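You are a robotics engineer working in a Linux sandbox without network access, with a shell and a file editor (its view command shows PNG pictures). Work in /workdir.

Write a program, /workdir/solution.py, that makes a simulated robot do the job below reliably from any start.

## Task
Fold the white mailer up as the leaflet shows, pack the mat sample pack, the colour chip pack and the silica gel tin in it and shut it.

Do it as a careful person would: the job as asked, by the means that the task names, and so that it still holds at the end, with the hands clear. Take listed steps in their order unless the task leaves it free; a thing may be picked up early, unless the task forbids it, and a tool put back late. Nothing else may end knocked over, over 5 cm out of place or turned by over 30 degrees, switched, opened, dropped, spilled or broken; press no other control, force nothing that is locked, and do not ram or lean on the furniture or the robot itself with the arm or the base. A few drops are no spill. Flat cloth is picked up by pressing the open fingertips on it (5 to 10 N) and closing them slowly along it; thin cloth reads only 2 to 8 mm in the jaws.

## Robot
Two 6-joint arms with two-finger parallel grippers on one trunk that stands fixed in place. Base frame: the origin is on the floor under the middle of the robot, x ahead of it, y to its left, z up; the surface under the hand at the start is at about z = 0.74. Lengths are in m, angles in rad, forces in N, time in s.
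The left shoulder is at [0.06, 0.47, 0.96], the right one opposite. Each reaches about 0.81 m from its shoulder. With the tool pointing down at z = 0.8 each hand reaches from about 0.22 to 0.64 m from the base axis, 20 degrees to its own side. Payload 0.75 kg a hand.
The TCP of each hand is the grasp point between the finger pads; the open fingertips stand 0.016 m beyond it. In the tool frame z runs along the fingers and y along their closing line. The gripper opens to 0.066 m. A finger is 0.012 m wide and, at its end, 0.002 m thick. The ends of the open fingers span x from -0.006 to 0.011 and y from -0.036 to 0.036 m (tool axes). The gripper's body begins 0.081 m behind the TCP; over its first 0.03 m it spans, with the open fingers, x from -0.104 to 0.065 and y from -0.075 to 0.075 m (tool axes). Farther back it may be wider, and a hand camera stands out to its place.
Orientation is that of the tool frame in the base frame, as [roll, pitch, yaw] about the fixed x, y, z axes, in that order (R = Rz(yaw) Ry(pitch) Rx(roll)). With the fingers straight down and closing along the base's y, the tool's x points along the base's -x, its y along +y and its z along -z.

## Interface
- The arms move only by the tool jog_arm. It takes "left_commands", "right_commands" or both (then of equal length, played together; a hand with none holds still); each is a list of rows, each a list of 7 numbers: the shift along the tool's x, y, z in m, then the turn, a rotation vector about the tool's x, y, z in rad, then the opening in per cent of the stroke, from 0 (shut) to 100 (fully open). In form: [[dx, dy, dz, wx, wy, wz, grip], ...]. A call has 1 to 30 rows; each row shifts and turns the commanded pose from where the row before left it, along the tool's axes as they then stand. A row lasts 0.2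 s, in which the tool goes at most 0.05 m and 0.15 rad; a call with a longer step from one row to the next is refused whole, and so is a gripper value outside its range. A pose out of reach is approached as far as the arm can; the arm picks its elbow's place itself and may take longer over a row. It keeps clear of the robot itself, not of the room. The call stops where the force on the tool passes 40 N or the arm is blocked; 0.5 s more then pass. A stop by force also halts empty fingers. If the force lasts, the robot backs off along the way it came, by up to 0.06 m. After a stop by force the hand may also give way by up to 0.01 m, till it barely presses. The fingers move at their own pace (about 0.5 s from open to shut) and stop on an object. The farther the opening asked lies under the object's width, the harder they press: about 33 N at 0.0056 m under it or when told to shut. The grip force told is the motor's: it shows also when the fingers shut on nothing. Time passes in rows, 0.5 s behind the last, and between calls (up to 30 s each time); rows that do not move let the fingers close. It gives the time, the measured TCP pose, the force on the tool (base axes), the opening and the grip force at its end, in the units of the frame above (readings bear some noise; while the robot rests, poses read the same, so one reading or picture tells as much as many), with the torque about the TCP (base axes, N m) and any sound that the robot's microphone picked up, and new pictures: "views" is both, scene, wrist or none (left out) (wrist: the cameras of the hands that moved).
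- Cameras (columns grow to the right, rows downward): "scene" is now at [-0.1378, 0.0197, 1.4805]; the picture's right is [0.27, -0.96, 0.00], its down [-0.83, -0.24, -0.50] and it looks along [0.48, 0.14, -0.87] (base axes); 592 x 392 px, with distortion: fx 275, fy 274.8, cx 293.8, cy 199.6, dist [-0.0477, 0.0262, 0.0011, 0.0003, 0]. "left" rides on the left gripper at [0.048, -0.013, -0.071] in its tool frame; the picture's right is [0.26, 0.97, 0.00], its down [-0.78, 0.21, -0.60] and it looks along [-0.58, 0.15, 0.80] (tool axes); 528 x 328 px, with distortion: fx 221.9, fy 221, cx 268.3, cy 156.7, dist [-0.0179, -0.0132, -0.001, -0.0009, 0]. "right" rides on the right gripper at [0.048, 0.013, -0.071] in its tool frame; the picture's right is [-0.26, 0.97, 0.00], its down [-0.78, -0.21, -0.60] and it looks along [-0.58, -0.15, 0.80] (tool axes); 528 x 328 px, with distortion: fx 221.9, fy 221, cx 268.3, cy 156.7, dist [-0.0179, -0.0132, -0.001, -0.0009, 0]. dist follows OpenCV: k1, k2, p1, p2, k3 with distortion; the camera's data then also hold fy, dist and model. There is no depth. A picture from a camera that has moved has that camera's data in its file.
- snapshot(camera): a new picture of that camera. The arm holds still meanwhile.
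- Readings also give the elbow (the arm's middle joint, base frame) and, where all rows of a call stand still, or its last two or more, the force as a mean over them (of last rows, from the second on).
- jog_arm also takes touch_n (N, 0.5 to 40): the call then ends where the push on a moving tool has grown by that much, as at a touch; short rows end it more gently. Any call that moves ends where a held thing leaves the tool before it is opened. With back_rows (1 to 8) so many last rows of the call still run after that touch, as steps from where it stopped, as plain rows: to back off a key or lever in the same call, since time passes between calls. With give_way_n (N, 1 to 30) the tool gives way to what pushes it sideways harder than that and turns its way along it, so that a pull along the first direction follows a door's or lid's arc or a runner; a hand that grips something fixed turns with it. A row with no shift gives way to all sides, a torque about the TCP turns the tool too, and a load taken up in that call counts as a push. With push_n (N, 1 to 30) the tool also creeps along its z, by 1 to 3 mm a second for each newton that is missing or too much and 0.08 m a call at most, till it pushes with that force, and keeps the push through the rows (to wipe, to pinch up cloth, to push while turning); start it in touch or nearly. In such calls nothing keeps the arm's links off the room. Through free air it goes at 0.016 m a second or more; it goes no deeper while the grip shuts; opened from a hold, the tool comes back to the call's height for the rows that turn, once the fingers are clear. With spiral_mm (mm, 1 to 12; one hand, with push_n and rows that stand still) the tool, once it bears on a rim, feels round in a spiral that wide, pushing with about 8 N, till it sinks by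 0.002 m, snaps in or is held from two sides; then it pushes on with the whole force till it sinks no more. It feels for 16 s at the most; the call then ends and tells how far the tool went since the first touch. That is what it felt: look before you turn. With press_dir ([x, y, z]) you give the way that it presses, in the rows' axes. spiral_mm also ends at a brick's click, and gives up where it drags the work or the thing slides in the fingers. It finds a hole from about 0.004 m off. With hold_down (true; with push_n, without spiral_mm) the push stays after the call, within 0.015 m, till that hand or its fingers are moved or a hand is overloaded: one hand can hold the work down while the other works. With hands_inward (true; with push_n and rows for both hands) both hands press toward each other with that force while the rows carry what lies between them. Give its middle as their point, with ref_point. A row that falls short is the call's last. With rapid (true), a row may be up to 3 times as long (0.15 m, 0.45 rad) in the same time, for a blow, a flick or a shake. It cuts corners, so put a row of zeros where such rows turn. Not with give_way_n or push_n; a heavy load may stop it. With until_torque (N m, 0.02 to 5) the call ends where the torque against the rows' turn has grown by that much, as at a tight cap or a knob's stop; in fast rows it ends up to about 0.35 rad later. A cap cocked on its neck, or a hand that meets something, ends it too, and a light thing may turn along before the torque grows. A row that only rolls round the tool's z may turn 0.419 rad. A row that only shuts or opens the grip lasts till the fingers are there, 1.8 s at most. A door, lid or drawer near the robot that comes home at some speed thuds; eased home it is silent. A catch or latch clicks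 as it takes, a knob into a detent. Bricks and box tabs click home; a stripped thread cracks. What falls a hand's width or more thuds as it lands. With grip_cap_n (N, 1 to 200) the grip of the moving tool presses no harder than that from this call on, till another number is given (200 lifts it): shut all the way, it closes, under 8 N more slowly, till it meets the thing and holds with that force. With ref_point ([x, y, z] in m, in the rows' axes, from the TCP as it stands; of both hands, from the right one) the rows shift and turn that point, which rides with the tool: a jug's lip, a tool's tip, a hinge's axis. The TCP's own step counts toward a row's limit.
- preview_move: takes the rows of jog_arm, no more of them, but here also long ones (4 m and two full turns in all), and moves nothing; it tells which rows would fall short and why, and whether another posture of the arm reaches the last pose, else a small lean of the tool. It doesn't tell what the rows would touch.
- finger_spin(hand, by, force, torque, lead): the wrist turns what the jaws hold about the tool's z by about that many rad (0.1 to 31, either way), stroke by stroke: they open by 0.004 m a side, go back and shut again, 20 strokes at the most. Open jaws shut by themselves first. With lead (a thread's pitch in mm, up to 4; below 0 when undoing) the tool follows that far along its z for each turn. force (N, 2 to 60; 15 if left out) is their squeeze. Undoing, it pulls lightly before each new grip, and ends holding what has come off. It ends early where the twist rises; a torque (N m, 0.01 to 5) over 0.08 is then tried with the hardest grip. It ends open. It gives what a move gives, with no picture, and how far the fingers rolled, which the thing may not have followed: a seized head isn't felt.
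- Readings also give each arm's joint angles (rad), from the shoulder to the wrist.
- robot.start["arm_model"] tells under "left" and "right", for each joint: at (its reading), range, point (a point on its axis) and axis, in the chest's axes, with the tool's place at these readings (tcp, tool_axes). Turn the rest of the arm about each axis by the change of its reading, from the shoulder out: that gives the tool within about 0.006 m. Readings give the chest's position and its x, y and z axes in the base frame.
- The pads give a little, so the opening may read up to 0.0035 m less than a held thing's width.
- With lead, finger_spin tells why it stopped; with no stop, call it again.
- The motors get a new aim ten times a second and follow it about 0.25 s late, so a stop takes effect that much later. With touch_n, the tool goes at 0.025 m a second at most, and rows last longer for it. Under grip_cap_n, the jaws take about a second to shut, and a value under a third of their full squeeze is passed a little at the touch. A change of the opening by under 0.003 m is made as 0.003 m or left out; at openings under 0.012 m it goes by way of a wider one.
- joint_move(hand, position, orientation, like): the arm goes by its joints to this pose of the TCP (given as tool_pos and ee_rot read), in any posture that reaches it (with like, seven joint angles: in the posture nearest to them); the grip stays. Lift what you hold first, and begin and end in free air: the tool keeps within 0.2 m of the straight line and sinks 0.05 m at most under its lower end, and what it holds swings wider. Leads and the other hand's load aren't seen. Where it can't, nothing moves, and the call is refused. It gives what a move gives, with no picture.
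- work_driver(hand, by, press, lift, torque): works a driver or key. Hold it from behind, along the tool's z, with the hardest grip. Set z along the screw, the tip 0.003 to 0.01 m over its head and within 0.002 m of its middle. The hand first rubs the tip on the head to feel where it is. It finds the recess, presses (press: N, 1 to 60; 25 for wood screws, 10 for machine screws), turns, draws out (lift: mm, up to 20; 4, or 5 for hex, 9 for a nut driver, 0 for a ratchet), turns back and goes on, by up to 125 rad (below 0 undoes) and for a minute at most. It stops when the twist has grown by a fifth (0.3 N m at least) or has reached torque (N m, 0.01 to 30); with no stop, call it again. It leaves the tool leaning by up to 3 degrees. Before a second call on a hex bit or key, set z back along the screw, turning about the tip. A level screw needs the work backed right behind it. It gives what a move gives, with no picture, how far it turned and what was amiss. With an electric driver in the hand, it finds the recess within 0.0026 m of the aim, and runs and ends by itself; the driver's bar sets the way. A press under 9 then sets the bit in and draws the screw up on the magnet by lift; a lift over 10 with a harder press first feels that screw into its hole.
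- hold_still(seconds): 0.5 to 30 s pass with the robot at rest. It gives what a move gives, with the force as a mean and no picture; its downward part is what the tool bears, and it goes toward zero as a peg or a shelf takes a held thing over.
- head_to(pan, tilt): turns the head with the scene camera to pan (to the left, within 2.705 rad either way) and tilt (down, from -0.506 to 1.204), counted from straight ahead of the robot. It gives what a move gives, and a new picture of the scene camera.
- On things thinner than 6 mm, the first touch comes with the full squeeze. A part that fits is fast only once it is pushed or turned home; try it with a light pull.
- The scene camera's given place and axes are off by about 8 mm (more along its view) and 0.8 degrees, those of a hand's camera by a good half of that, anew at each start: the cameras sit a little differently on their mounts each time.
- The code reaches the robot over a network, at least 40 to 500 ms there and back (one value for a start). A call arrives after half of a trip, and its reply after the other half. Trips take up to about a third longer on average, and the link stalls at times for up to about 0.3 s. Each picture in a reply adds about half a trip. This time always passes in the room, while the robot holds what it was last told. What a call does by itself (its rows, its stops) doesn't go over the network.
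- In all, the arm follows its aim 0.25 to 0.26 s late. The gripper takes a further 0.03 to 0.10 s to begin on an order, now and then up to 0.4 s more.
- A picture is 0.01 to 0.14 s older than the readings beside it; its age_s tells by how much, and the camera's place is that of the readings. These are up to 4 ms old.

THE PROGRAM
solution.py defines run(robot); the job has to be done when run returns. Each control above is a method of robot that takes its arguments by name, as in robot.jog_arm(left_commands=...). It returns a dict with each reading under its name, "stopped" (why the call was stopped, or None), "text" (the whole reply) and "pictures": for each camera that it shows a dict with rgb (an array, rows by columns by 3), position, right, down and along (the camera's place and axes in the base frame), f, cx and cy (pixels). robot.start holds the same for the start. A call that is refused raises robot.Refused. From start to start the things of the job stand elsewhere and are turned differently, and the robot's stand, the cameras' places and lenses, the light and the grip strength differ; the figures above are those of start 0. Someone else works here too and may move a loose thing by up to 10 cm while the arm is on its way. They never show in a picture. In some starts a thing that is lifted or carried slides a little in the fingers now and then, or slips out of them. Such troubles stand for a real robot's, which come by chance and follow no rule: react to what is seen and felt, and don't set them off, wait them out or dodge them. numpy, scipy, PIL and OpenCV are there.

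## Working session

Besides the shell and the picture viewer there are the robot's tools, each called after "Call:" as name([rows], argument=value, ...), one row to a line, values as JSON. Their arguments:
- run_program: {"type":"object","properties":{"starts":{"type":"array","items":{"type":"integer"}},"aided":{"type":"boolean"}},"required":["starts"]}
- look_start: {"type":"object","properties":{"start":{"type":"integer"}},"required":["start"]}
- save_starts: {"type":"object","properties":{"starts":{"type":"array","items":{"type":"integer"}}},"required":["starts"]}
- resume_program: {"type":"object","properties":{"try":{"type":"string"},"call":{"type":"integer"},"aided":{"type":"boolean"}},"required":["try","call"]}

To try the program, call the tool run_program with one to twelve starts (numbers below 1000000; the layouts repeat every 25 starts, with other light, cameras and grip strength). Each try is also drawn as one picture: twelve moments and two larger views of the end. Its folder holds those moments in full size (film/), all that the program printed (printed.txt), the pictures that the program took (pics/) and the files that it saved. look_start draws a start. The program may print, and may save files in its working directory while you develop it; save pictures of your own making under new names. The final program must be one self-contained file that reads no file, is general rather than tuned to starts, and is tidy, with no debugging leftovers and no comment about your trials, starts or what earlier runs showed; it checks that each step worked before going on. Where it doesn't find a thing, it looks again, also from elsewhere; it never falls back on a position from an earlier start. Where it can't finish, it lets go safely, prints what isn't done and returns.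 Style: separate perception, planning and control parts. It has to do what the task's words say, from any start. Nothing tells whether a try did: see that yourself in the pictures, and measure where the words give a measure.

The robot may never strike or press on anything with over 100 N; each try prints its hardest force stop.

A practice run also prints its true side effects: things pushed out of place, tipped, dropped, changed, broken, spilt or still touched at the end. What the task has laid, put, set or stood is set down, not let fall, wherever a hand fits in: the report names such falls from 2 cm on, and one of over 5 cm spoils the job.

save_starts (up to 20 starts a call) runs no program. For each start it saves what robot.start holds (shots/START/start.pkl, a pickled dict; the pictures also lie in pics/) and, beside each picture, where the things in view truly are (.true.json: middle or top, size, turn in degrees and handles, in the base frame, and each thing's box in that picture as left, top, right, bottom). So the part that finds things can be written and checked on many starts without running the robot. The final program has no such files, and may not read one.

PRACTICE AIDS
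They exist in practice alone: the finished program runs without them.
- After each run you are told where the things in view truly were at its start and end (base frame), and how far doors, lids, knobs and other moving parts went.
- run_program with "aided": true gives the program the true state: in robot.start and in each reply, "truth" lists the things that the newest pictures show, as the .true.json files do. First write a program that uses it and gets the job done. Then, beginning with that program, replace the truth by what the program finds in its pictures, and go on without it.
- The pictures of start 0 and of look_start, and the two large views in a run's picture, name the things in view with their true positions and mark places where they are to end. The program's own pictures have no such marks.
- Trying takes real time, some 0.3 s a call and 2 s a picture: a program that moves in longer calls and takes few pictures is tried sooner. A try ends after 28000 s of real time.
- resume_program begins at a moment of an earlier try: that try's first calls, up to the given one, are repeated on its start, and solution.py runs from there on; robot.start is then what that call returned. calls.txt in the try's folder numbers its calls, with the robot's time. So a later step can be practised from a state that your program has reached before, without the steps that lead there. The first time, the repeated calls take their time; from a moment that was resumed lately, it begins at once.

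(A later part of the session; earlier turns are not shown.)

```bash
cd /workdir; ls runs | tail -12; sh s2.sh 124; cat mc_c.txt | cut -c1-250
```

```text
124_start101
124_start103
124_start107
124_start112
124_start113
124_start115
124_start116
124_start117
124_start118
124_start119
124_start120
124_start122
## 072_start3 find chips 28,53,77
 49 the colour chip pack is not to be seen seek_pack:1721 l e[-1 0 0] F[-2 -1 2] o65.8 r e[0 -1 1] F[1 -2 1] o66.1 [395,149,96,t0] 
 73 the colour chip pack is not to be seen seek_pack:1721 l e[-1 0 0] F[0 -2 1] o65.8 r e[0 -1 1] F[1 -3 1] o66.1 [395,149,96,t0] 
 97 the colour chip pack is not to be seen seek_pack:1721 l e[-1 0 0] F[-1 -2 1] o65.8 r e[0 -1 1] F[0 -3 1] o66.1 [395,149,96,t0] 
stop before find the colour chip pack 101
## 073_start0 set mat aside 37,50; slide blank 81,93
 41 the mat sample pack is not where it was set_aside:1820 pick_up:1775 look_at_pack:1726 l e[0 0 0] F[0 3 0] o66.0 r e[1 0 1] F[4 -2 0] o66.0 [358,15,-119,t0] 
stop before raise the front wall 250
## 073_start12 find chips 18,35,52
 34 the colour chip pack is not to be seen seek_pack:1741 l e[0 -1 0] F[1 0 0] o65.9 r e[1 1 1] F[2 1 0] o65.9 [364,-24,-20,t0] 
 51 the colour chip pack is not to be seen seek_pack:1741 l e[0 0 -1] F[1 0 0] o65.9 r e[0 1 1] F[1 1 2] o65.9 [364,-24,-20,t0] 
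 68 the colour chip pack is not to be seen seek_pack:1741 l e[0 0 -1] F[1 0 0] o65.9 r e[0 0 0] F[2 1 2] o65.9 [364,-24,-20,t0] 
stop before find the colour chip pack 69
## 073_start3 set mat aside 35,48; slide blank 63,80,93
 39 the mat sample pack is not where it was set_aside:1820 pick_up:1775 look_at_pack:1726 l e[-1 -1 1] F[1 0 -1] o66.1 r e[0 0 0] F[-2 4 0] o66.1 [395,149,96,t0] 
 69  in row 21 (left hand): 40 N :1872 l e[0 0 0] F[-2 -2 0] o0.0 r e[0 0 0] F[3 -6 4] o0.0 [434,158,149,t0] 
stop before slide the blank to its place 106
## 073_start5 
stop before raise the front wall 241
## 074_start5 lock R side 435,467,496
stop before lock the right side wall 523
## 075_start5 
stop before square the walls 435
## 076_start5 
stop before lock the right side wall 467
## 077_start5 
stop before lock the right side wall 467
## 078_start5 
stop before lock the right side wall 475
## 079_start5 

## 080_start5 turn blank round 345,367,388
stop before turn the blank round 409
## 081_start5 raise back 303,327,351
 334 the right hand does not reach [ 0.5 -0.1  0.9] raise_back:2010 reach:1959 solve:910 [418,2,-87,t0] B=76 F=87 FE+=-12 FE-=-12 i+=17 i-=16 w+=6
 358 the right hand does not reach [ 0.5 -0.1  0.9] raise_back:2010 reach:1959 solve:910 [418,3,-87,t0] B=76 F=87 FE+=-12 FE-=-12 i+=17 i-=16 w+=6
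stop before raise the back wall 375
## 082_start5 raise back 327,352,377
stop before raise the back wall 401
## 083_start5 turn L ears in 354,565; raise R side 455,597; lock R side 511,644,688
 524  in row 3 (left hand): 40 N _side:2077 work:1021 [416,2,-88,t0] B=88 BE+=90 BE-=83 F=86 FE+=90 FE-=78 i+=111 i-=16 o+=90 t+=69 w+=6
 569  in row 7 (right hand): 43 N _ears_in:2029 hold:1606 [279,-82,-60,t93] B=93 BE+=82 BE-=82 F=88 FE+=77 FE-=77 i+=69 i-=16 t+=66 w+=6
 606  in row 5 (right hand): 49 N _side:2059 reach:1959 [257,-99,-62,t93] B=93 BE+=80 BE-=81 F=93 FE+=77 FE-=76 i+=64 i-=24 o+=-3 o-=-4 t+=53 t-=5 w+=6
 655 a move ended early: out of reach roll_side:2073 reach:1959 [256,-99,-63,t91] B=91 BE+=80 BE-=80 F=88 FE+=75 FE-=76 i+=64 i-=18 o+=10 t+=53 w+=6
 688 the left hand does not reach [ 0.4 -0.2  0.8] roll_side:2069 hold_for_side:2020 hold:1605 travel:1575 plan:1131 [256,-99,-63,t91] B=90 BE+=80 BE-=80 F=88 FE+=75 FE-=76 i+=64 i-=18 o+=10
stop before lock the right side wall 712
## 084_start5 find chips again 686,726
 673  (left hand): the held thing left the tool; _in:1873 travel:1576 jump:979 [420,1,-88,t0] B=89 F=89 lid=-36 w+=6
 714 the colour chip pack is not to be seen seek_pack:1767 [420,1,-88,t0] B=89 F=89 lid=-36 w+=6
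 752 the colour chip pack is not to be seen seek_pack:1767 [420,1,-88,t0] B=89 F=89 lid=-36 w+=6
stop before find the colour chip pack again 764
## 085_start5 find chips again 681,716
 668  in row 3 (left hand): the held thing left the tool; _in:1875 pick_up:1809 [420,2,-88,t0] B=89 F=89 lid=-36 w+=6
 704 the colour chip pack is not to be seen seek_pack:1767 [420,2,-88,t0] B=89 F=89 lid=-36 w+=6
 739 the colour chip pack is not to be seen seek_pack:1767 [420,2,-88,t0] B=89 F=89 lid=-36 w+=6
stop before find the colour chip pack again 751
## 086_start5 shut lid 813,838
final [422,-5,-87,t0] B=91 F=89 lid=91 tuck=88 w+=89 w-=89 [425.  -9. 751.  94.   0.] [426.  -2. 767. -87.   0.] [426.  -1. 783. -86.   0.]
## 087_start1 turn blank round 51,63,75,88; start R 165,195; start front 225,254
 513 the mailer cannot be made out slide:1918 survey:1720 [412,2,-88,t49] B=49 BE-=-3 F=70 FE+=-10 FE-=5 i+=17 i-=15 w+=3
 551 the mailer cannot be made out survey:1720 [412,2,-88,t49] B=49 BE-=-3 F=70 FE+=-10 FE-=5 i+=17 i-=15 w+=3
stop before find the mailer again 559
## 087_start2 start L 113,141; start front 200,259,320,411; prop back 228,290,350,381
stop before prop the back wall 442
## 087_start4 raise front 204,228,288; lock R side 490,517; press lid home 835,850
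 MOVED 22 colour [463. 312. 748. 12. 0.] -> [503. 365. 748. 12. 0.]
 MOVED 23 colour [503. 365. 748. 12. 0.] -> [517. 385. 748. 12. 0.]
 23 the colour chip pack is not where it was set_aside:1862 pick_up:1806 look_at_pack:1758 [317,14,-81,t0] 
 241  in row 17 (left hand): 40 N _front:2011 overbend:1979 [427,5,-82,t0] B=40 F=140 FE+=-9 FE-=-9 i+=16 i-=16 w+=5
final [422,1,-90,t0] B=91 F=89 lid=92 tuck=88 w+=89 w-=89 [425.  -3. 751. -90.   0.] [425.   5. 767. -89.   0.] [423.  18. 783.  89.   0.]
## 087_start6 start L 109,137,165; raise front 281,303,324; raise back 346,372,400,427
 355 the right hand does not reach [ 0.6 -0.1  0.8] raise_back:2023 reach:1974 solve:911 [416,5,-83,t0] B=41 F=87 FE+=-11 FE-=-11 i+=15 i-=17 w+=7
 382 the right hand does not reach [ 0.6 -0.1  0.8] raise_back:2023 reach:1974 solve:911 [416,5,-83,t0] B=41 F=87 FE+=-11 FE-=-11 i+=15 i-=17 w+=7
 409 the right hand does not reach [ 0.6 -0.1  0.8] raise_back:2023 reach:1974 solve:911 [416,6,-83,t0] B=41 F=87 FE+=-11 FE-=-11 i+=15 i-=17 w+=7
 438 the right hand does not reach [ 0.6 -0.1  0.8] raise_back:2023 reach:1974 solve:911 [416,6,-83,t0] B=41 F=87 FE+=-11 FE-=-11 i+=15 i-=17 w+=7
stop before raise the back wall 455
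## 087_start8 start R 120,147; raise back 282,307,335,360
 290 the right hand does not reach [ 0.6 -0.1  0.8] raise_back:2023 reach:1974 solve:911 [429,7,-84,t0] B=41 F=88 FE+=-13 FE-=-13 i+=17 i-=14 w+=6
 318 the right hand does not reach [ 0.6 -0.1  0.8] raise_back:2023 reach:1974 solve:911 [430,7,-84,t0] B=40 F=88 FE+=-13 FE-=-13 i+=17 i-=14 w+=6
 343 the right hand does not reach [ 0.6 -0.1  0.8] raise_back:2023 reach:1974 solve:911 [431,5,-84,t0] B=40 F=88 FE+=-13 FE-=-13 i+=17 i-=14 w+=6
 368 the right hand does not reach [ 0.6 -0.1  0.8] raise_back:2023 reach:1974 solve:911 [432,5,-84,t0] B=40 F=88 FE+=-13 FE-=-13 i+=17 i-=14 w+=6
stop before raise the back wall 385
## 087_start9 start front 165,193; raise back 315,340,365,390
 323 the right hand does not reach [ 0.6 -0.1  0.8] raise_back:2023 reach:1974 solve:911 [432,6,-84,t0] B=40 F=88 FE+=-13 FE-=-13 i+=16 i-=16 w+=6
 348 the right hand does not reach [ 0.6 -0.1  0.8] raise_back:2023 reach:1974 solve:911 [432,7,-84,t0] B=40 F=88 FE+=-13 FE-=-13 i+=16 i-=16 w+=6
 373 the right hand does not reach [ 0.6 -0.   0.8] raise_back:2023 reach:1974 solve:911 [431,8,-84,t0] B=40 F=88 FE+=-13 FE-=-13 i+=16 i-=16 w+=6
 398 the right hand does not reach [ 0.6 -0.1  0.8] raise_back:2023 reach:1974 solve:911 [431,9,-84,t0] B=40 F=88 FE+=-13 FE-=-13 i+=16 i-=16 w+=6
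stop before raise the back wall 415
## 088_start2 
stop before start the front wall 258
## 089_start6 
stop before start the right inner wall 139
## 090_start5 find mat 670,722,735
 659 the mat sample pack does not lie flat in the box put_in:1945 [421,2,-87,t0] B=89 F=89 lid=-34 w+=6
 710 the right hand does not reach all the way recover:1970 look_into_box:1816 travel:1609 [419,48,-88,t0] B=89 F=89 lid=-34 w+=6
 723 the right hand does not reach all the way recover:1970 look_into_box:1816 travel:1609 [419,48,-88,t0] B=89 F=89 lid=-34 w+=6
 736 the right hand does not reach all the way recover:1970 look_into_box:1816 travel:1609 [419,48,-88,t0] B=89 F=89 lid=-34 w+=6
stop before find the mat sample pack 748
## 091_start5 
 658 the mat sample pack does not lie flat in the box put_in:1938 [420,2,-88,t0] B=89 F=89 lid=-34 w+=6
stop before set the lid upright 774
## 092_start5 pack mat 634,666,681,725,793; find mat 661,676,720,752; pack chips 815,906; find chips 842,931; pack tin 970,1002,1017
   DROP mat s 118 [122.3   1.7  50. ] [92. 43.]
 649 test put_in:1934 [419,2,-88,t0] B=89 F=89 lid=-36 w+=6
   DROP mat s 70 [77.7  8.7 46. ] [90. 38.]
 697 test put_in:1934 [429,57,-90,t0] B=89 F=89 lid=-35 w+=6
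 740  (right hand): the held thing left the tool; _in:1927 set_aside:1910 carry:1876 travel:1608 jump:998 [437,89,-94,t0] B=89 F=89 lid=-34 w+=6
   DROP colou -112 [-121.2    9.6   47. ] [-89.  58.]
 830 test put_in:1934 [416,1,-89,t0] B=89 F=89 lid=-34 w+=6
   DROP colou -72 [-69.2   1.5  55. ] [-89.  37.]
 919 test put_in:1934 [417,-47,-89,t0] B=89 F=89 lid=-34 w+=6
   DROP silic -106 [-156.2  -69.4    8. ] [-5.  0.]
 985 test put_in:1934 [417,-48,-89,t0] B=89 F=89 lid=-34 w+=6
 1029  in row 3 (left hand): the held thing left the tool; _in:1928 pick_up:1861 [417,-48,-89,t0] B=89 F=89 lid=-34 w+=6
END find the mailer again
final [417,-48,-89,t0] B=89 F=89 lid=-34 w+=6 [420. -51. 751.  92.   0.] [420.  -9. 767. -89.   0.] [492. 374. 748.  -1.   0.]
## 093_start1 slide 50,63,76,89,101,255,432; raise front 274,297,321; turn L ears in 397,453; shut lid 862,889
final [432,-11,-85,t0] B=91 F=89 lid=91 tuck=88 w+=89 w-=89 [433. -13. 751.  96.   0.] [435. -15. 767. -84.   0.] [434. -14. 783.  95.   0.]
## 093_start2 slide 52,91,195,247,291,337,402,722; raise front 265,311,357,379; lock L side 658,690,742,771
 276  in row 7 (left hand): 40 N _front:2126 overbend:2093 [427,-6,-88,t3] B=36 F=27 i+=15 i-=16 w+=4
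 322  in row 7 (left hand): 40 N _front:2126 overbend:2093 [432,-4,-86,t3] B=36 F=28 i+=15 i-=16 w+=4
stop before lock the left side wall 804
## 093_start3 slide 54,67,80,93,132,396,668; turn L ears in 362,417; lock R side 545,573,601,630; lock L side 710,737,765
 585  in row 8 (right hand): 40 N _side:2202 [427,6,-87,t0] B=86 BE+=88 BE-=82 F=86 FE+=124 FE-=85 i+=73 i-=16 o+=78 t+=44 w+=6
 614  in row 4 (right hand): the held thing left the tool; _side:2205 [431,13,-86,t0] B=85 BE+=89 BE-=82 F=85 FE+=89 FE-=85 i+=93 i-=16 o+=89 t+=71 w+=4
 749  in row 10 (left hand): 40 N _side:2202 [418,-1,-91,t0] B=88 BE-=109 F=90 FE-=89 i-=77 o-=86 t-=45 w+=4
final [425,-11,-94,t0] B=91 F=89 lid=92 tuck=88 w+=89 w-=89 [427. -15. 751.  86.   0.] [431. -18. 767.  86.   0.] [430. -18. 783.  87.   0.]
## 093_start6 start L 112,141; lock R side 475,529,560,591
 602  in row 19 (right hand): the held thing left the tool; _side:2202 [394,17,-98,t0] B=86 BE+=88 BE-=81 F=87 FE+=88 FE-=78 i+=112 i-=16 lid=4 o+=77 t+=8 w+=8
stop before lock the right side wall 619
## 093_start8 raise front 207,254,279,303
 219  in row 7 (left hand): 40 N _front:2126 overbend:2093 [419,6,-87,t3] B=41 F=28 i+=16 i-=16 w+=7
final [420,-6,-89,t0] B=91 F=89 lid=92 tuck=88 w+=89 w-=89 [420. -14. 751.  92.   0.] [422. -14. 767. -89.   0.] [422. -13. 783.  91.   0.]
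## 093_start9 slide 70,226,305,363,493,830; raise front 244,267,326,384; turn L ears in 459,514; pack tin 809,849
 279  in row 17 (left hand): 40 N _front:2126 overbend:2093 [429,3,-87,t0] B=39 F=139 FE+=-9 FE-=-9 i+=17 i-=16 w+=6
 337  in row 14 (left hand): 40 N _front:2126 overbend:2093 [433,3,-87,t0] B=38 F=142 FE+=-15 FE-=-15 i+=17 i-=16 w+=6
 813 the silica gel tin is not where it was put_in:1928 pick_up:1853 look_at_pack:1788 [436,-1,-91,t0] B=89 F=89 lid=-36 w+=5
final [423,-7,-92,t0] B=91 F=89 lid=92 tuck=88 w+=89 w-=89 [425. -11. 751.  88.   0.] [425. -11. 767. -92.   0.] [425. -14. 783.  87.   0.]
## 094_start8 
    - 220 [ 27 -77  16] p [ 0  5 -1] r e[-1 3 1] F[3 -5 2] o65.9 g0.6 l e[-1 0 0] F[3 1 19] o0.0 g21.9 [416,6,-88,t0] F=15
    - 221 [ 26 -74  22] p [0 5 0] r e[0 3 -2] F[-4 -2 -2] o65.9 g0.7 l e[-1 0 0] F[2 1 19] o0.0 g21.9 [416,6,-87,t0] F=19
    - 222 [ 26 -71  28] p [0 6 1] r e[0 3 -1] F[-4 -3 -2] o65.9 g0.8 l e[-1 0 0] F[2 0 20] o0.0 g21.2 [416,6,-87,t0] F=26
    - 223 [ 25 -69  34] p [0 7 1] r e[-1 3 -2] F[-3 -3 -4] o65.9 g1.0 l e[-1 0 0] F[2 1 20] o0.0 g22.5 [417,6,-87,t0] F=31
    - 224 [ 25 -67  40] p [0 6 2] r e[-1 5 -2] F[-4 -2 -6] o59.7 g1.6 l e[-1 0 0] F[2 2 20] o0.0 g21.5 [417,6,-87,t0] F=40
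    - 225 [ 25 -65  44] p [0 5 2] r e[0 4 -3] F[-6 1 -6] o55.4 g1.6 l e[-1 0 0] F[1 1 21] o0.0 g21.9 [417,6,-87,t0] F=46
    - 226 [ 24 -62  48] p [0 4 2] r e[0 2 -3] F[-7 1 -6] o49.9 g1.5 l e[-1 0 0] F[1 0 20] o0.0 g22.1 [417,6,-87,t0] F=51
    - 227 [ 24 -58  51] p [0 3 2] r e[-1 -1 -5] F[-6 1 -6] o45.2 g1.4 l e[-1 0 0] F[2 1 20] o0.0 g21.6 [417,6,-87,t0] F=56
    - 228 [ 24 -54  54] p [0 3 1] r e[-1 -2 -5] F[-5 -1 -7] o42.9 g1.6 l e[-1 0 0] F[0 1 21] o0.0 g21.8 [417,6,-87,t0] F=60
    - 229 [ 24 -50  56] p [0 3 1] r e[-1 -2 -5] F[-4 -2 -6] o43.3 g2.1 l e[-1 0 0] F[2 1 20] o0.0 g21.9 [417,6,-87,t0] F=66
    - 230 [ 24 -45  58] p [0 3 1] r e[-1 -2 -4] F[-3 -2 -6] o41.0 g2.6 l e[-1 0 0] F[2 1 20] o0.0 g21.9 [417,6,-87,t0] F=75
    - 231 [ 23 -40  59] p [0 3 0] r e[-1 -3 -4] F[0 -5 0] o41.0 g1.6 l e[-1 0 0] F[3 2 19] o0.0 g21.9 [417,6,-87,t0] F=80
    - 232 [ 23 -35  59] p [0 3 0] r e[-1 -1 -3] F[4 -7 -1] o38.6 g2.9 l e[-1 0 0] F[1 2 20] o0.0 g22.2 [417,6,-87,t0] F=90
stop before raise the front wall 244
## 095_start9 
    - 278 [ 42 -67  40] p [ 0  3 -2] r e[3 6 -2] F[2 -1 2] o59.2 g0.3 l e[0 0 0] F[0 0 16] o0.0 g25.6 [423,3,-90,t0] F=46
    - 279 [ 41 -65  45] p [ 0  2 -1] r e[3 5 -4] F[-5 1 -4] o54.1 g0.4 l e[0 0 0] F[1 0 17] o0.0 g25.9 [423,3,-90,t0] F=50
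    - 280 [ 41 -61  49] p [0 2 1] r e[3 3 -4] F[-4 1 -3] o49.3 g0.3 l e[0 0 0] F[1 -1 16] o0.0 g25.8 [423,3,-90,t0] F=55
    - 281 [ 41 -58  52] p [0 3 2] r e[3 3 -3] F[-5 1 -3] o44.5 g1.1 l e[0 0 0] F[-1 -1 16] o0.0 g25.5 [423,3,-90,t0] F=64
    - 282 [ 41 -53  54] p [0 3 1] r e[3 1 -4] F[-4 0 -4] o44.8 g1.6 l e[0 0 0] F[0 0 16] o0.0 g25.7 [423,3,-90,t0] F=67
    - 283 [ 41 -49  56] p [0 3 1] r e[4 1 -5] F[-3 -1 -4] o42.2 g1.7 l e[0 0 0] F[2 2 14] o0.0 g25.7 [424,3,-89,t0] F=72
    - 284 [ 41 -44  58] p [0 3 0] r e[4 0 -5] F[-1 -3 -3] o42.2 g1.8 l e[0 0 0] F[2 1 14] o0.0 g25.5 [424,3,-89,t0] F=78
    - 285 [ 40 -39  59] p [0 3 0] r e[4 0 -5] F[1 -3 -2] o39.8 g1.6 l e[0 0 0] F[2 2 16] o0.0 g26.0 [424,3,-89,t0] F=85
    - 286 [ 40 -34  59] p [0 3 0] r e[5 0 -5] F[6 -6 -1] o37.4 g2.6 l e[-1 1 0] F[2 3 15] o0.0 g26.1 [427,3,-87,t0] F=88
    - 287 [ 40 -29  58] p [ 0  3 -1] r e[5 -1 -4] F[6 -6 1] o37.4 g2.4 l e[-1 2 0] F[1 3 15] o0.0 g26.1 [427,3,-87,t0] F=94
    - 288 [ 40 -23  57] p [ 0  3 -1] r e[4 -1 -4] F[7 -6 2] o37.4 g1.4 l e[-1 2 0] F[2 2 15] o0.0 g26.4 [427,3,-87,t0] F=101
    - 289 [ 40 -17  55] p [ 0  3 -1] r e[4 -1 -3] F[6 -5 2] o37.3 g1.3 l e[-1 2 0] F[2 2 16] o0.0 g25.4 [427,3,-87,t0] F=109
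< truncated lines 180-682 >
...[ 316. 310. 748. -147. 0.] -> [ 272. 308. 748. -151. 0.]
 25 the silica gel tin is not where it was set_aside:1940 pick_up:1884 look_at_pack:1819 [268,29,-99,t0] 
final [417,0,-88,t0] B=91 F=89 lid=91 tuck=88 w+=89 w-=89 [421.  -6. 751.  92.   0.] [422. -10. 767. -88.   0.] [421. -11. 783.  91.   0.]
## 113_start31 set aside tin 33,47
 MOVED 37 silica [ 550. 212. 748. -124. 0.] -> [ 491. 222. 748. -114. 0.]
 MOVED 38 silica [ 491. 222. 748. -114. 0.] -> [ 473. 224. 748. -114. 0.]
 38 the silica gel tin is not where it was set_aside:1940 pick_up:1884 look_at_pack:1819 [356,-43,-142,t0] 
final [399,3,-91,t0] B=91 F=89 lid=91 tuck=88 w+=89 w-=89 [401.   3. 751. -91.   0.] [404.   1. 767.  90.   0.] [405.   3. 783.  90.   0.]
## 113_start46 
final [416,-5,-91,t0] B=91 F=89 lid=91 tuck=88 w+=89 w-=89 [418.  -3. 751. -91.   0.] [420.  -2. 767. -90.   0.] [420.   0. 783. -90.   0.]
## 114_start19 
stop before lock the right side wall 922
## 115_start19 
stop before pack the mat sample pack 933
## 116_start19 
pressed [422,4,-90,t0]  [94.9, 82.0]
stop before pack the mat sample pack 934
## 117_start51 slide 50,63,76,89,280; start L 128,154; shut lid 1070,1126
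final [429,-11,-86,t0] B=91 F=89 lid=91 tuck=88 w+=89 w-=89 tops 92 85 [-1  3 11  0] [ 0  4 27  0] [-2  3 43  0]
## 117_start53 slide 53,66,79,92; raise front 263,300,340
final [418,7,-86,t0] B=91 F=89 lid=91 tuck=88 w+=89 w-=89 tops 92 80 [ 1 -1 11  0] [ 3  2 27  0] [ 1  2 43  0]
## 117_start57 set aside mat 52,61,78
 56 the mat sample pack cannot be gripped where it lies set_aside:1940 pick_up:1876 [354,41,-92,t0] 
final [430,2,-90,t0] B=91 F=89 lid=92 tuck=88 w+=89 w-=89 tops 93 85 [-3  2 11  0] [-2  5 27  0] [-3  5 43  0]
## 117_start58 
final [418,-11,-90,t0] B=91 F=89 lid=91 tuck=88 w+=89 w-=89 tops 90 86 [ 3  1 11  0] [ 0  0 27  0] [ 1  0 43  0]
## 117_start59 shut lid 1064,1115
 1100  in row 1 (right hand): the held thing left the tool; _lid:2358 creep:2621 creep:1044 persist:1058 [429,-4,-87,t0] B=91 F=90 lid=44 tuck=124 w+=88 w-=88
final [431,-6,-87,t0] B=91 F=89 lid=91 tuck=88 w+=89 w-=89 tops 90 88 [ 3  5 11  0] [ 5  6 27  0] [ 5  7 43  0]
## 117_start61 slide 68,81,202,262
 1090 the mailer cannot be made out swing_lid:2283 survey:1781 [415,-17,-90,t0] B=91 F=89 w+=6
 1128 the mailer cannot be made out survey:1781 [415,-17,-90,t0] B=91 F=89 w+=6
stop before find the mailer again 1136
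## 117_start62 find chips 18,46,76; set aside chips 66,99; slide 118,131,254,315; raise front 333,370,410
 40 the colour chip pack is not to be seen seek_pack:1833 [364,-24,-20,t0] 
final [424,-3,-87,t0] B=91 F=89 lid=92 tuck=88 w+=89 w-=89 tops 90 91 [ 3 -4 11  0] [ 3 -3 27  0] [ 0 -1 43  0]
## 117_start63 slide 35,74,209,272; start front 149,179; pack chips 950,973
 MOVED 955 colour [279. 522. 748. 142. 0.] -> [272. 461. 748. 138. 0.]
 956 the colour chip pack is not where it was put_in:1959 pick_up:1884 look_at_pack:1819 [412,-2,-90,t0] B=89 F=89 lid=-36 w+=6
final [405,-8,-91,t0] B=91 F=89 lid=91 tuck=88 w+=89 w-=89 tops 81 81 [ 3 -2 11  0] [ 2 -1 27  0] [ 1 -2 43  0]
## 117_start65 raise front 204,256,291
 221  in row 1 (left hand): 40 N _front:2157 overbend:2124 creep:2621 creep:1044 persist:1056 [422,3,-88,t2] B=40 F=28 i+=17 i-=15 w+=7
final [418,-11,-93,t0] B=91 F=89 lid=92 tuck=88 w+=89 w-=89 tops 92 85 [ 1  2 11  0] [ 0  4 27  0] [-3  4 43  0]
## 117_start67 set aside mat 18,38; slide 54,93,256,276,337; start L 113,141,168; turn R ears in 594,676,722,769; pack tin 1187,1232
 MOVED 28 mat sa [ 351. -203. 748. -24. 0.] -> [ 364. -225. 748. -20. 0.]
 28  in row 5 (right hand): the held thing left the tool; _aside:1941 carry:1908 [343,160,-74,t0] 
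 MOVED 1192 silica [612. 362. 748. -10. 0.] -> [663. 359. 748. -14. 0.]
 MOVED 1193 silica [663. 359. 748. -14. 0.] -> [673. 359. 748. -14. 0.]
 1193 the silica gel tin is not where it was put_in:1959 pick_up:1884 look_at_pack:1819 [422,-6,-89,t0] B=89 F=89 lid=-34 w+=6
 MOVED 1194 silica [673. 359. 748. -14. 0.] -> [707. 356. 748. -14. 0.]
 1358 the mailer cannot be made out turn_wings_in:2316 survey:1781 [421,-8,-88,t0] B=91 F=90 lid=37 w+=87 w-=87
 1396 the mailer cannot be made out survey:1781 [421,-8,-88,t0] B=91 F=90 lid=37 w+=87 w-=87
stop before find the mailer again 1404
## 117_start70 slide 68,190,210,269,382; raise back 363,403,446
 369 the right hand does not reach all the way raise_back:2169 reach:2116 travel:1634 [433,-1,-84,t0] B=38 F=86 FE+=-9 FE-=-9 i+=17 i-=16 w+=7
final [419,-12,-90,t0] B=91 F=89 lid=91 tuck=88 w+=89 w-=89 tops 87 88 [ 1  7 11  0] [ 3  7 27  0] [ 4  7 43  0]
## 117_start72 set aside tin 34,51; raise front 235,272,331,389; turn R ears in 598,680
 354  in row 1 (left hand): 40 N _front:2157 overbend:2124 creep:2621 creep:1044 persist:1056 [428,6,-86,t0] B=41 F=144 FE+=-19 FE-=-19 i+=16 i-=16 w+=7
final [440,-1,-86,t0] B=91 F=89 lid=91 tuck=88 w+=89 w-=89 tops 81 86 [ 0 11 11  0] [ 3 11 27  0] [ 1 10 43  0]
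## 118_start74 pack mat 829,852
 MOVED 835 mat sa [ 487. -417. 748. 179. 0.] -> [ 504. -430. 748. 179. 0.]
 835 the mat sample pack is not where it was put_in:1960 pick_up:1885 look_at_pack:1820 [417,-1,-88,t0] B=89 F=89 lid=-34 w+=6
final [417,-3,-88,t0] B=91 F=89 lid=91 tuck=88 w+=89 w-=89 tops 89 83 [ 6  2 11  0] [ 7 -1 27  0] [ 1  3 43  0]
## 118_start75 
final [410,-4,-92,t0] B=91 F=89 lid=91 tuck=88 w+=89 w-=89 tops 87 83 [ 3  3 11  0] [ 3  8 27  0] [-1  7 43  0]
## 118_start77 slide 47,170,231,281,428; raise front 249,299,335,375; raise back 409,447,487
 266  in row 1 (left hand): 40 N _front:2158 overbend:2125 creep:2622 creep:1044 persist:1058 [424,-3,-89,t3] B=39 F=32 i+=17 i-=16 w+=8
 415 the right hand does not reach all the way raise_back:2170 reach:2117 travel:1635 [430,-1,-83,t0] B=39 F=88 FE+=-14 FE-=-14 i+=17 i-=16 w+=8
final [428,-6,-88,t0] B=91 F=89 lid=91 tuck=88 w+=89 w-=89 tops 90 88 [ 7  8 11  0] [ 4  5 27  0] [ 4  7 43  0]
## 118_start79 raise front 210,258,294
 225  in row 1 (left hand): 40 N _front:2158 overbend:2125 creep:2622 creep:1044 persist:1058 [412,7,-85,t2] B=40 F=26 i+=16 i-=16 w+=7
final [411,-3,-88,t0] B=91 F=89 lid=91 tuck=88 w+=89 w-=89 tops 91 91 [ 1 -4 11  0] [-2 -1 27  0] [-5 -3 43  0]
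## 118_start80 slide 67,188,246,297; raise front 266,315,351,391
 282  in row 1 (left hand): 40 N _front:2158 overbend:2125 creep:2622 creep:1044 persist:1058 [423,2,-89,t2] B=38 F=26 i+=16 i-=17 w+=7
final [424,-12,-86,t0] B=91 F=89 lid=91 tuck=88 w+=89 w-=89 tops 93 90 [ 3  1 11  0] [ 3  0 27  0] [-2  2 43  0]
## 118_start81 
final [412,-1,-88,t0] B=91 F=89 lid=91 tuck=88 w+=89 w-=89 tops 90 90 [ 3 -8 11  0] [ 6 -5 27  0] [12 -5 43  0]
## 118_start85 slide 53,176,237,948; pack tin 925,966
 MOVED 931 silica [ 452. 412. 748. -179. 0.] -> [439. 426. 748. 178. 0.]
 931 the silica gel tin is not where it was put_in:1960 pick_up:1885 look_at_pack:1820 [411,7,-93,t0] B=89 F=89 lid=-34 w+=6
final [411,-3,-90,t0] B=91 F=89 lid=91 tuck=88 w+=89 w-=89 tops 88 89 [ 1  3 11  0] [ 1  5 27  0] [-3  2 43  0]
## 118_start89 start R 114,141; start front 168,197
final [416,-7,-91,t0] B=91 F=89 lid=91 tuck=88 w+=89 w-=89 tops 93 88 [ 5 -2 11  0] [ 3  0 27  0] [ 1  0 43  0]
## 118_start91 set aside mat 18,30,42; set aside tin 60,84; slide 100,113,126,249,308,437; raise front 326,361,401
 24 the right hand does not reach [ 0.5 -0.3  0.8] set_aside:1941 pick_up:1886 solve:936 [430,-67,120,t0] 
 36 the right hand does not reach [ 0.5 -0.3  0.8] set_aside:1941 pick_up:1886 solve:936 [430,-67,120,t0] 
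 MOVED 74 silica [471. 176. 748. -32. 0.] -> [473. 207. 748. -25. 0.]
 74  in row 4 (left hand): the held thing left the tool; _aside:1942 carry:1909 [430,-67,120,t0] 
final [419,-19,-94,t0] B=91 F=89 lid=91 tuck=88 w+=89 w-=89 tops 83 91 [ 3  5 11  0] [ 1  5 27  0] [-2  7 43  0]
## 118_start93 
final [416,-3,-89,t0] B=91 F=89 lid=91 tuck=88 w+=89 w-=89 tops 87 91 [-4 -2 11  0] [-6 -2 27  0] [-4 -1 43  0]
## 118_start94 pack mat 858,888
 870  in row 5 (right hand): the held thing left the tool; _in:1964 carry:1909 [421,6,-88,t0] B=89 F=89 lid=-36 w+=6
final [422,3,-88,t0] B=91 F=89 lid=92 tuck=88 w+=89 w-=89 tops 91 87 [ 2  3 11  0] [ 0  3 27  0] [-1  4 43  0]
## 118_start98 set aside chips 37,55; start R 151,178,206; raise front 302,333,370
 318  in row 1 (left hand): 40 N _front:2158 overbend:2125 creep:2622 creep:1044 persist:1058 [414,6,-89,t2] B=39 F=26 i+=16 i-=16 w+=5
final [413,-4,-90,t0] B=91 F=89 lid=91 tuck=88 w+=89 w-=89 tops 91 91 [ 4 -3 11  0] [ 4  0 27  0] [ 5  0 43  0]
## 119_start79 
stop before raise the back wall 283
## 120_start98 
stop before raise the front wall 376
## 121_start80 
stop before raise the front wall 339
## 122_start74 
before [-89.2  -0.4  66. ] 81.0 98.2 [-1.9  2.4  3.5]
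pressed [-89.5  -0.6  64.6] 87.9 92.5 [ 2.8 -2.5 20.7]
  released [-89.2  -0.7  71.6] 88.4 91.8 [-0.4 -0.1 -2.4]
pressed -2.5 [-86.5  -0.8  62.1] 94.8 85.6 [ 0.7 -0.7 25.3]
  released [-86.5  -1.8  67.4] 93.7 85.6 [-0.6 -1.  -3.5]
pressed 2.5 [-93.5   0.6  64. ] 93.7 85.6 [ 1.3 -3.  25.6]
  released [-93.6   0.5  72.3] 93.7 85.6 [-0.2  0.4 -2.3]
pressed 5 [-94.9  -0.6  64. ] 93.7 85.6 [ 0.7 -0.2 27.6]
stop before bend the lid back 726
## 123_start91 
before [88.8  1.  67.5] 81.0 98.2 [-0.3 -1.8  1.9]
pressed [89.3 -0.4 63.4] 94.7 85.7 [ 1.3  1.8 19.9]
  released [87.7  1.1 72.4] 93.7 85.6 [-0.1 -0.3 -2.8]
pressed -2.5 [88.9 -3.1 61.6] 94.9 85.4 [ 4.3  3.1 30.1]
  released [91.6 -6.2 65.4] 94.9 85.4 [ 1.1  0.9 -2.5]
pressed 2.5 [93.  -1.  61.6] 94.5 85.8 [ 0.3  1.1 27.4]
  released [90.7  0.5 71.5] 93.4 85.9 [ 1.5  1.2 -2.5]
pressed 5 [93.6  0.7 61.5] 94.5 85.9 [ 0.  -1.  29.2]
stop before pack the mat sample pack 1018
## 124_start101 slide 50,63,76,89,128,261,319,425,500; start L 148,175; raise front 337,372,446; raise back 481,521,562
 399  in row 1 (left hand): 40 N _front:2174 overbend:2141 creep:2640 creep:1044 persist:1058 [423,3,-86,t0] B=39 F=141 FE+=-13 FE-=-13 i+=17 i-=17 w+=6
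 487 the right hand does not reach all the way raise_back:2186 reach:2133 travel:1651 [432,5,-84,t0] B=38 F=88 FE+=-16 FE-=-16 i+=16 i-=16 w+=6
final [425,-6,-88,t0] B=91 F=89 lid=91 tuck=88 w+=89 w-=89 tops 94 93 [-4  4 11  0] [-3  3 27  0] [-6  4 43  0]
## 124_start103 slide 51,64,77,90,157
final [423,-2,-86,t0] B=91 F=89 lid=91 tuck=88 w+=89 w-=89 tops 93 84 [ 2 -2 11  0] [ 5  2 27  0] [ 4  1 43  0]
## 124_start107 set aside mat 49,58,75; start front 185,213,242
 MOVED 22 colour [417. 331. 748. -97. 0.] -> [463. 369. 748. -94. 0.]
 MOVED 23 colour [463. 369. 748. -94. 0.] -> [483. 384. 748. -94. 0.]
 23 the colour chip pack is not where it was set_aside:1955 pick_up:1899 look_at_pack:1836 [354,41,-92,t0] 
 53 the mat sample pack cannot be gripped where it lies set_aside:1955 pick_up:1893 [354,41,-92,t0] 
final [428,8,-90,t0] B=91 F=89 lid=91 tuck=88 w+=89 w-=89 tops 83 90 [-3  2 11  0] [-2  6 27  0] [-2  6 43  0]
## 124_start112 slide 58,70,196,257,405; raise front 275,310,350; raise back 386,426,470
 392 the right hand does not reach all the way raise_back:2186 reach:2133 travel:1651 [424,4,-83,t0] B=37 F=89 FE+=-18 FE-=-18 i+=16 i-=16 w+=7
final [420,-10,-89,t0] B=91 F=89 lid=91 tuck=88 w+=89 w-=89 tops 90 89 [ 0 -4 11  0] [-1 -3 27  0] [-2 -5 43  0]
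## 124_start113 turn R ears in 475,503,533,560,588,616
 485  in row 4 (right hand): 45 N _ears_in:2208 reach:2136 [412,2,-92,t0] B=79 BE+=-19 BE-=83 F=78 FE+=-12 FE-=84 i+=16 i-=16 w+=5
 515  in row 4 (right hand): 46 N _ears_in:2208 reach:2136 [412,2,-92,t0] B=79 BE+=-19 BE-=83 F=78 FE+=-12 FE-=84 i+=16 i-=16 w+=5
 542  in row 4 (right hand): 46 N _ears_in:2208 reach:2136 [412,1,-92,t0] B=79 BE+=-19 BE-=83 F=78 FE+=-12 FE-=84 i+=16 i-=16 w+=5
 570  in row 4 (right hand): 40 N _ears_in:2208 reach:2136 [412,1,-92,t0] B=79 BE+=-19 BE-=83 F=78 FE+=-12 FE-=84 i+=16 i-=16 w+=5
 598  in row 3 (right hand): 45 N _ears_in:2208 reach:2136 [412,1,-92,t0] B=79 BE+=-19 BE-=83 F=78 FE+=-12 FE-=84 i+=16 i-=16 w+=5
 626  in row 4 (right hand): 40 N _ears_in:2208 reach:2136 [412,1,-92,t0] B=79 BE+=-19 BE-=83 F=78 FE+=-12 FE-=84 i+=16 i-=16 w+=5
stop before turn the right ears in 644
## 124_start115 start L 72,97,125; shut lid 1042,1100,1154,1208,1260,1278
 1266 the right hand does not reach all the way shut_lid:2374 approach:1669 travel:1651 [460,-3,-70,t0] B=91 F=91 lid=68 tuck=59 w+=88 w-=89
 1287 the right hand does not reach all the way shut_lid:2374 approach:1669 travel:1651 [461,-4,-70,t0] B=91 F=91 lid=67 tuck=59 w+=88 w-=89
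stop before shut the lid 1299
## 124_start116 slide 49,62,75,114,277,336; start L 134,163,191; shut lid 1131,1188
final [420,-16,-88,t0] B=91 F=89 lid=91 tuck=88 w+=89 w-=89 tops 93 91 [ 1  6 11  0] [ 3  7 27  0] [ 0  8 43  0]
## 124_start117 set aside mat 18,32; find mat 29,1060; slide 46,85,243,263,325,418; start L 103,130,158; raise front 343,378,438; pack mat 1034,1065
 MOVED 22 mat sa [ 351. -203. 748. -24. 0.] -> [ 338. -213. 748. -24. 0.]
 MOVED 23 mat sa [ 338. -213. 748. -24. 0.] -> [ 321. -225. 748. -21. 0.]
 23 the mat sample pack is not where it was set_aside:1955 pick_up:1899 look_at_pack:1836 [343,160,-74,t0] 
 MOVED 24 mat sa [ 321. -225. 748. -21. 0.] -> [ 308. -236. 748. -19. 0.]
 1048  in row 5 (right hand): the held thing left the tool; _in:1980 carry:1922 [427,-17,-88,t0] B=89 F=89 lid=-35 w+=5
final [428,-18,-87,t0] B=91 F=89 lid=92 tuck=88 w+=89 w-=89 tops 87 90 [ 9  4 11  0] [24  5 27  0] [25  9 43  0]
## 124_start118 raise front 236,272,310; raise back 346,386,428; shut lid 1089,1145
 352 the right hand does not reach all the way raise_back:2186 reach:2133 travel:1651 [423,5,-84,t0] B=38 F=88 FE+=-17 FE-=-17 i+=15 i-=16 w+=4
final [425,-7,-84,t0] B=91 F=89 lid=91 tuck=88 w+=89 w-=89 tops 81 85 [-6  0 11  0] [-11   0  27   0] [-11   2  43   0]
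## 124_start119 start L 74,103
final [427,-8,-88,t0] B=91 F=89 lid=91 tuck=88 w+=89 w-=89 tops 93 90 [ 1  3 11  0] [ 0  2 27  0] [-3  4 43  0]
## 124_start120 slide 73,198,260,356,1036; raise front 280,316,376; pack tin 1013,1056
 MOVED 1019 silica [472. 446. 748. 178. 0.] -> [469. 456. 748. 178. 0.]
 1019 the silica gel tin is not where it was put_in:1976 pick_up:1899 look_at_pack:1836 [425,-9,-88,t0] B=89 F=89 lid=-34 w+=6
final [426,-10,-88,t0] B=91 F=89 lid=91 tuck=88 w+=89 w-=89 tops 87 85 [ 0  8 11  0] [-3  8 27  0] [ 4  9 43  0]
## 124_start122 set aside tin 33,48,1031; find tin 43,1026; start R 132,159,186; raise front 282,317,377; pack tin 1008,1067
 1014 the silica gel tin is not where it was put_in:1976 pick_up:1899 look_at_pack:1836 [430,-3,-87,t0] B=89 F=89 lid=-33 w+=5
final [431,-3,-90,t0] B=91 F=89 lid=92 tuck=88 w+=89 w-=89 tops 92 90 [-2 10 11  0] [ 1  8 27  0] [ 8 12 43  0]
2132 ok L22 (504,-115,108) (410,-372,67) (527,251,39) (627,162,112) {'set aside the/col': -3}
2279 ok L14 (417,8,-63) (628,-159,133) (410,272,10) (617,340,67) {'set aside the/drags into blank': 0}
2329 ok L6 (305,-162,-51) (380,-407,157) (317,308,30) (627,176,132) {'set aside the/col': -3}
```

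```bash
cd /workdir; cat s2.sh; sed -n 470,600p src/e_job.py
```

```text
# anomalies of the last N runs
cd /workdir; for d in $(ls -d runs/* | tail -${1:-1}); do python - $d <<'P'
import sys,re,collections
L=open(sys.argv[1]+'/log.txt').read().split('\n'); C=collections.defaultdict(list); out=[]
for l in L:
    m=re.match(r'(\d+) (.*?) \d+s:',l)
    if m:
        w=m.group(2).replace(' sample pack','').replace('colour chip pack','chips').replace('silica gel ','').replace(' wall','').replace('right','R').replace('left','L').replace(' to its place','').replace('calibrate arms','cal').replace(' inner','').replace(' mailer','')
        C[w].append(m.group(1))
    elif l.startswith('   TROUBLE'): out.append(re.sub(r'a move ended early: stopped|the commanded pose[a-z ]*|\(the readings[a-z ]*|the force on the tool passed its limit at |[lr] e\[.*g[\d.None]+ ','',l)[10:200])
    elif l.startswith('   MOVED'):
        if 'white' not in l and not re.search(r'7[5-9]\d\. ',l): out.append(re.sub(r'\s+',' ',l)[:90])
    elif l.startswith(('END None','calls','   ! ','   inbox','    .')) or not l: pass
    else: out.append(l[:230])
N={'raise front':2,'raise back':2,'squares':2,'slide':3}
print('##',sys.argv[1][5:],'; '.join(f"{k} {','.join(v)}" for k,v in C.items() if len(v)>N.get(k,1) and k!='find again')); print('\n'.join(out))
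P
done

    The jaws are kept from closing so far that the first finger could wedge itself into the crease.
    """
    arm, hands, panel = work.arms[hand], work.hands, PANELS[name]
    edge = np.max(panel.outline @ panel.outward[:2])
    span, narrow = (edge - panel.outward[:2] @ place) * MM, (edge - panel.outward @ panel.pivot - 0.9) * MM
    work.park(OTHER[hand])
    for look in (True, False):
        foot, upright = work.box.at([*place, CARD]), work.box.tool(azimuth, 90)
        outward = work.box.axes @ panel.outward
        landing = pinching(foot + UP * 2.7 * MM, outward, upright, -5.0, STROKE)
        if look:
            work.travel(hand, landing.but(UP * 0.06), landing, pinching(foot, outward, upright, tilt, span))
            hands.go(hand, landing.but(UP * 0.06))
            work.sight(hand)
    hands.go(hand, landing.but(UP * 0.03), landing.but(UP * 0.005), pace=0.008)
    hands.settle(hand)
    hands.go(hand, landing.but(-UP * 1.5 * MM), pace=0.004)
    work.bear_down(31.0, hand)
    pressed = arm.goal
    for slant in np.arange(-4.4, 1.5, 0.5):
        hands.go(hand, pressed.but(-UP * np.radians(slant + 5) * STROKE / 2,
                                   axes=pinching(foot, outward, upright, slant, STROKE).axes))
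        if arm.torque @ np.cross(outward, UP) < -0.35:
            break
    foot = foot + arm.pose[0] - pinching(foot, outward, upright, slant, STROKE).tip
    push = pressed.push - 2.5 * outward
    shut = pinching(foot, outward, upright, slant, span).but(opening=narrow, push=push)
    hands.go(hand, shut, shut, shut, grip_cap_n=squeeze)
    gripped = arm.opening
    foot = foot + arm.pose[0] - pinching(foot, outward, upright, slant, gripped).tip
    if narrow + 0.5 * MM < gripped < STROKE - 0.6 * MM:
        with suppress(Trouble):
            hands.go(hand, *[pinching(foot, outward, upright, angle, gripped).but(opening=narrow, push=push)
                             for angle in spaced(slant, tilt, 3)], pace=0.008)
            hands.wait(15)
    widening = arm.goal.axes[:, 1] * finger_toward(arm.goal.axes, outward) * (STROKE - arm.opening) / 2
    opened = arm.goal.but(tip=arm.pose[0] + widening, push=-UP * 3, opening=STROKE)
    hands.go(hand, opened, grip_cap_n=200)
    clear = opened.but(-0.012 * opened.axes[:, 2], push=np.zeros(3))
    hands.go(hand, clear, clear.but(UP * 0.06), pace=0.012)
    work.survey(work.box.folded({name: 0.47 * tilt}), work.box)


def reach(work, stroke):
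    way_in = stroke.way_in()
    work.travel(stroke.hand, *way_in, *stroke.goals)
    work.hands.go(stroke.hand, *way_in[:-1], pace=0.01)
    work.hands.settle(stroke.hand, 1.5 * MM)
    work.hands.go(stroke.hand, way_in[-1], pace=0.008)


def overbend(work, stroke, seconds, leave):
    """Bend a crease well past its place and hold it there, so that it springs back to near its place."""
    work.hands.creep(stroke.hand, *stroke.goals)
    work.hands.wait(seconds)
    back = stroke.way_back()
    work.hands.go(stroke.hand, *back, *[back[-1].but(work.box.axes @ shift * MM) for shift in leave], pace=0.015)
    work.box = work.box.folded({stroke.crease: resting(stroke.folds[-1])})


def prop_back(work):
    """Rock the blank by its front flap, slip a finger under the lid, and raise the back wall part way."""
    box = work.box
    work.park('right')
    work.hold('left', (-45, -100), box.tool(0, 62, -90), 8)
    stroke = back_stroke(box, max(9, box.folds['back'] - 4), 86)
    reach(work, stroke)
    work.release('left')
    work.hold('left', (-30, -15), box.tool(30, 70, 90), 20)
    overbend(work, stroke, 10, [(90, 5, 0), (90, 5, 60)])
    work.release('left')
    work.survey(box.folded({'back': 44, 'lid': box.folds['lid'] + 7}), box)


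def stood_up(box, wall):
    return box.folded({wall: 89, wall + ' ear+': -18, wall + ' ear-': -18})


def raise_front(work):
    """Scoop the front wall half way up, which may shift the blank; from there, overbend it."""
    box, scoop = work.box, work.box.folds['front'] < 35
    work.park('right')
    work.hold('left', (-30, 12) if scoop else (-55, 31), box.tool(0, 55, 0), 21)
    stroke = (front_stroke(box, box.folds['front'], 95, 28) if scoop
              else front_stroke(box, min(box.folds['front'] - 5, 70), OVERBENT, 45))
    reach(work, stroke)
    overbend(work, stroke, 3 if scoop else 20, [(0, -5, 60)])
    work.release('left')
    work.survey(work.box if scoop else stood_up(box, 'front'), box)
    work.note_wall('front')


def raise_back(work):
    """Raise the back wall by the lid; once it stands, overbend it."""
    box, low = work.box, work.box.folds['back'] < 62
    work.park('right')
    work.hold('left', (-145, -25), box.tool(15, 52, -45), 31)
    stroke = back_stroke(box, box.folds['back'] - 4, 148) if low else back_press(box, box.folds['back'] - 4)
    reach(work, stroke)
    overbend(work, stroke, 3 if low else 20, [(90, 10, 0), (90, 10, 50)] if low else [(5, 15, 0), (70, 15, 20)])
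    work.release('left')
    work.survey(box.folded({'back': 75, 'lid': box.folds['lid'] + 7}) if low else stood_up(box, 'back'), box)
    work.note_wall('back')


def hold_for_side(work, s):
    """Hold the base down with the open fingers of the far hand, astride the other side's wall."""
    work.park(HAND_AT[s])
    work.hold(HAND_AT[-s], (-93 * s, 3), sided(work.box, -s, 180, 93, -90, 13), 22, STROKE)


def turn_ears_in(work, s, walls):
    box, holder = work.box, HAND_AT[-s]
    if work.locked:
        hold_for_side(work, s)
    else:
        work.park(HAND_AT[s])
        work.hold(holder, (-45 * s, 0), sided(box, s, 30, 80, 90), 23)
    for wall in walls:
        stroke = ear_stroke(work.box, wall, s)
        reach(work, stroke)
        overbend(work, stroke, 15, [(50 * s, 0, 30), (60 * s, 0, 80)])
    work.release(holder, height=0.1)
    work.survey(work.box.folded({wall: box.folds[wall] - 7 for wall in ('front', 'back')}), box)


def square_walls(work, walls):
    """Nudge the front and back walls upright, so that a side wall will pass over their ears."""
    box, s = work.box, 1 if work.box.folds['outer-'] < 15 else -1
    hold_for_side(work, s)
```

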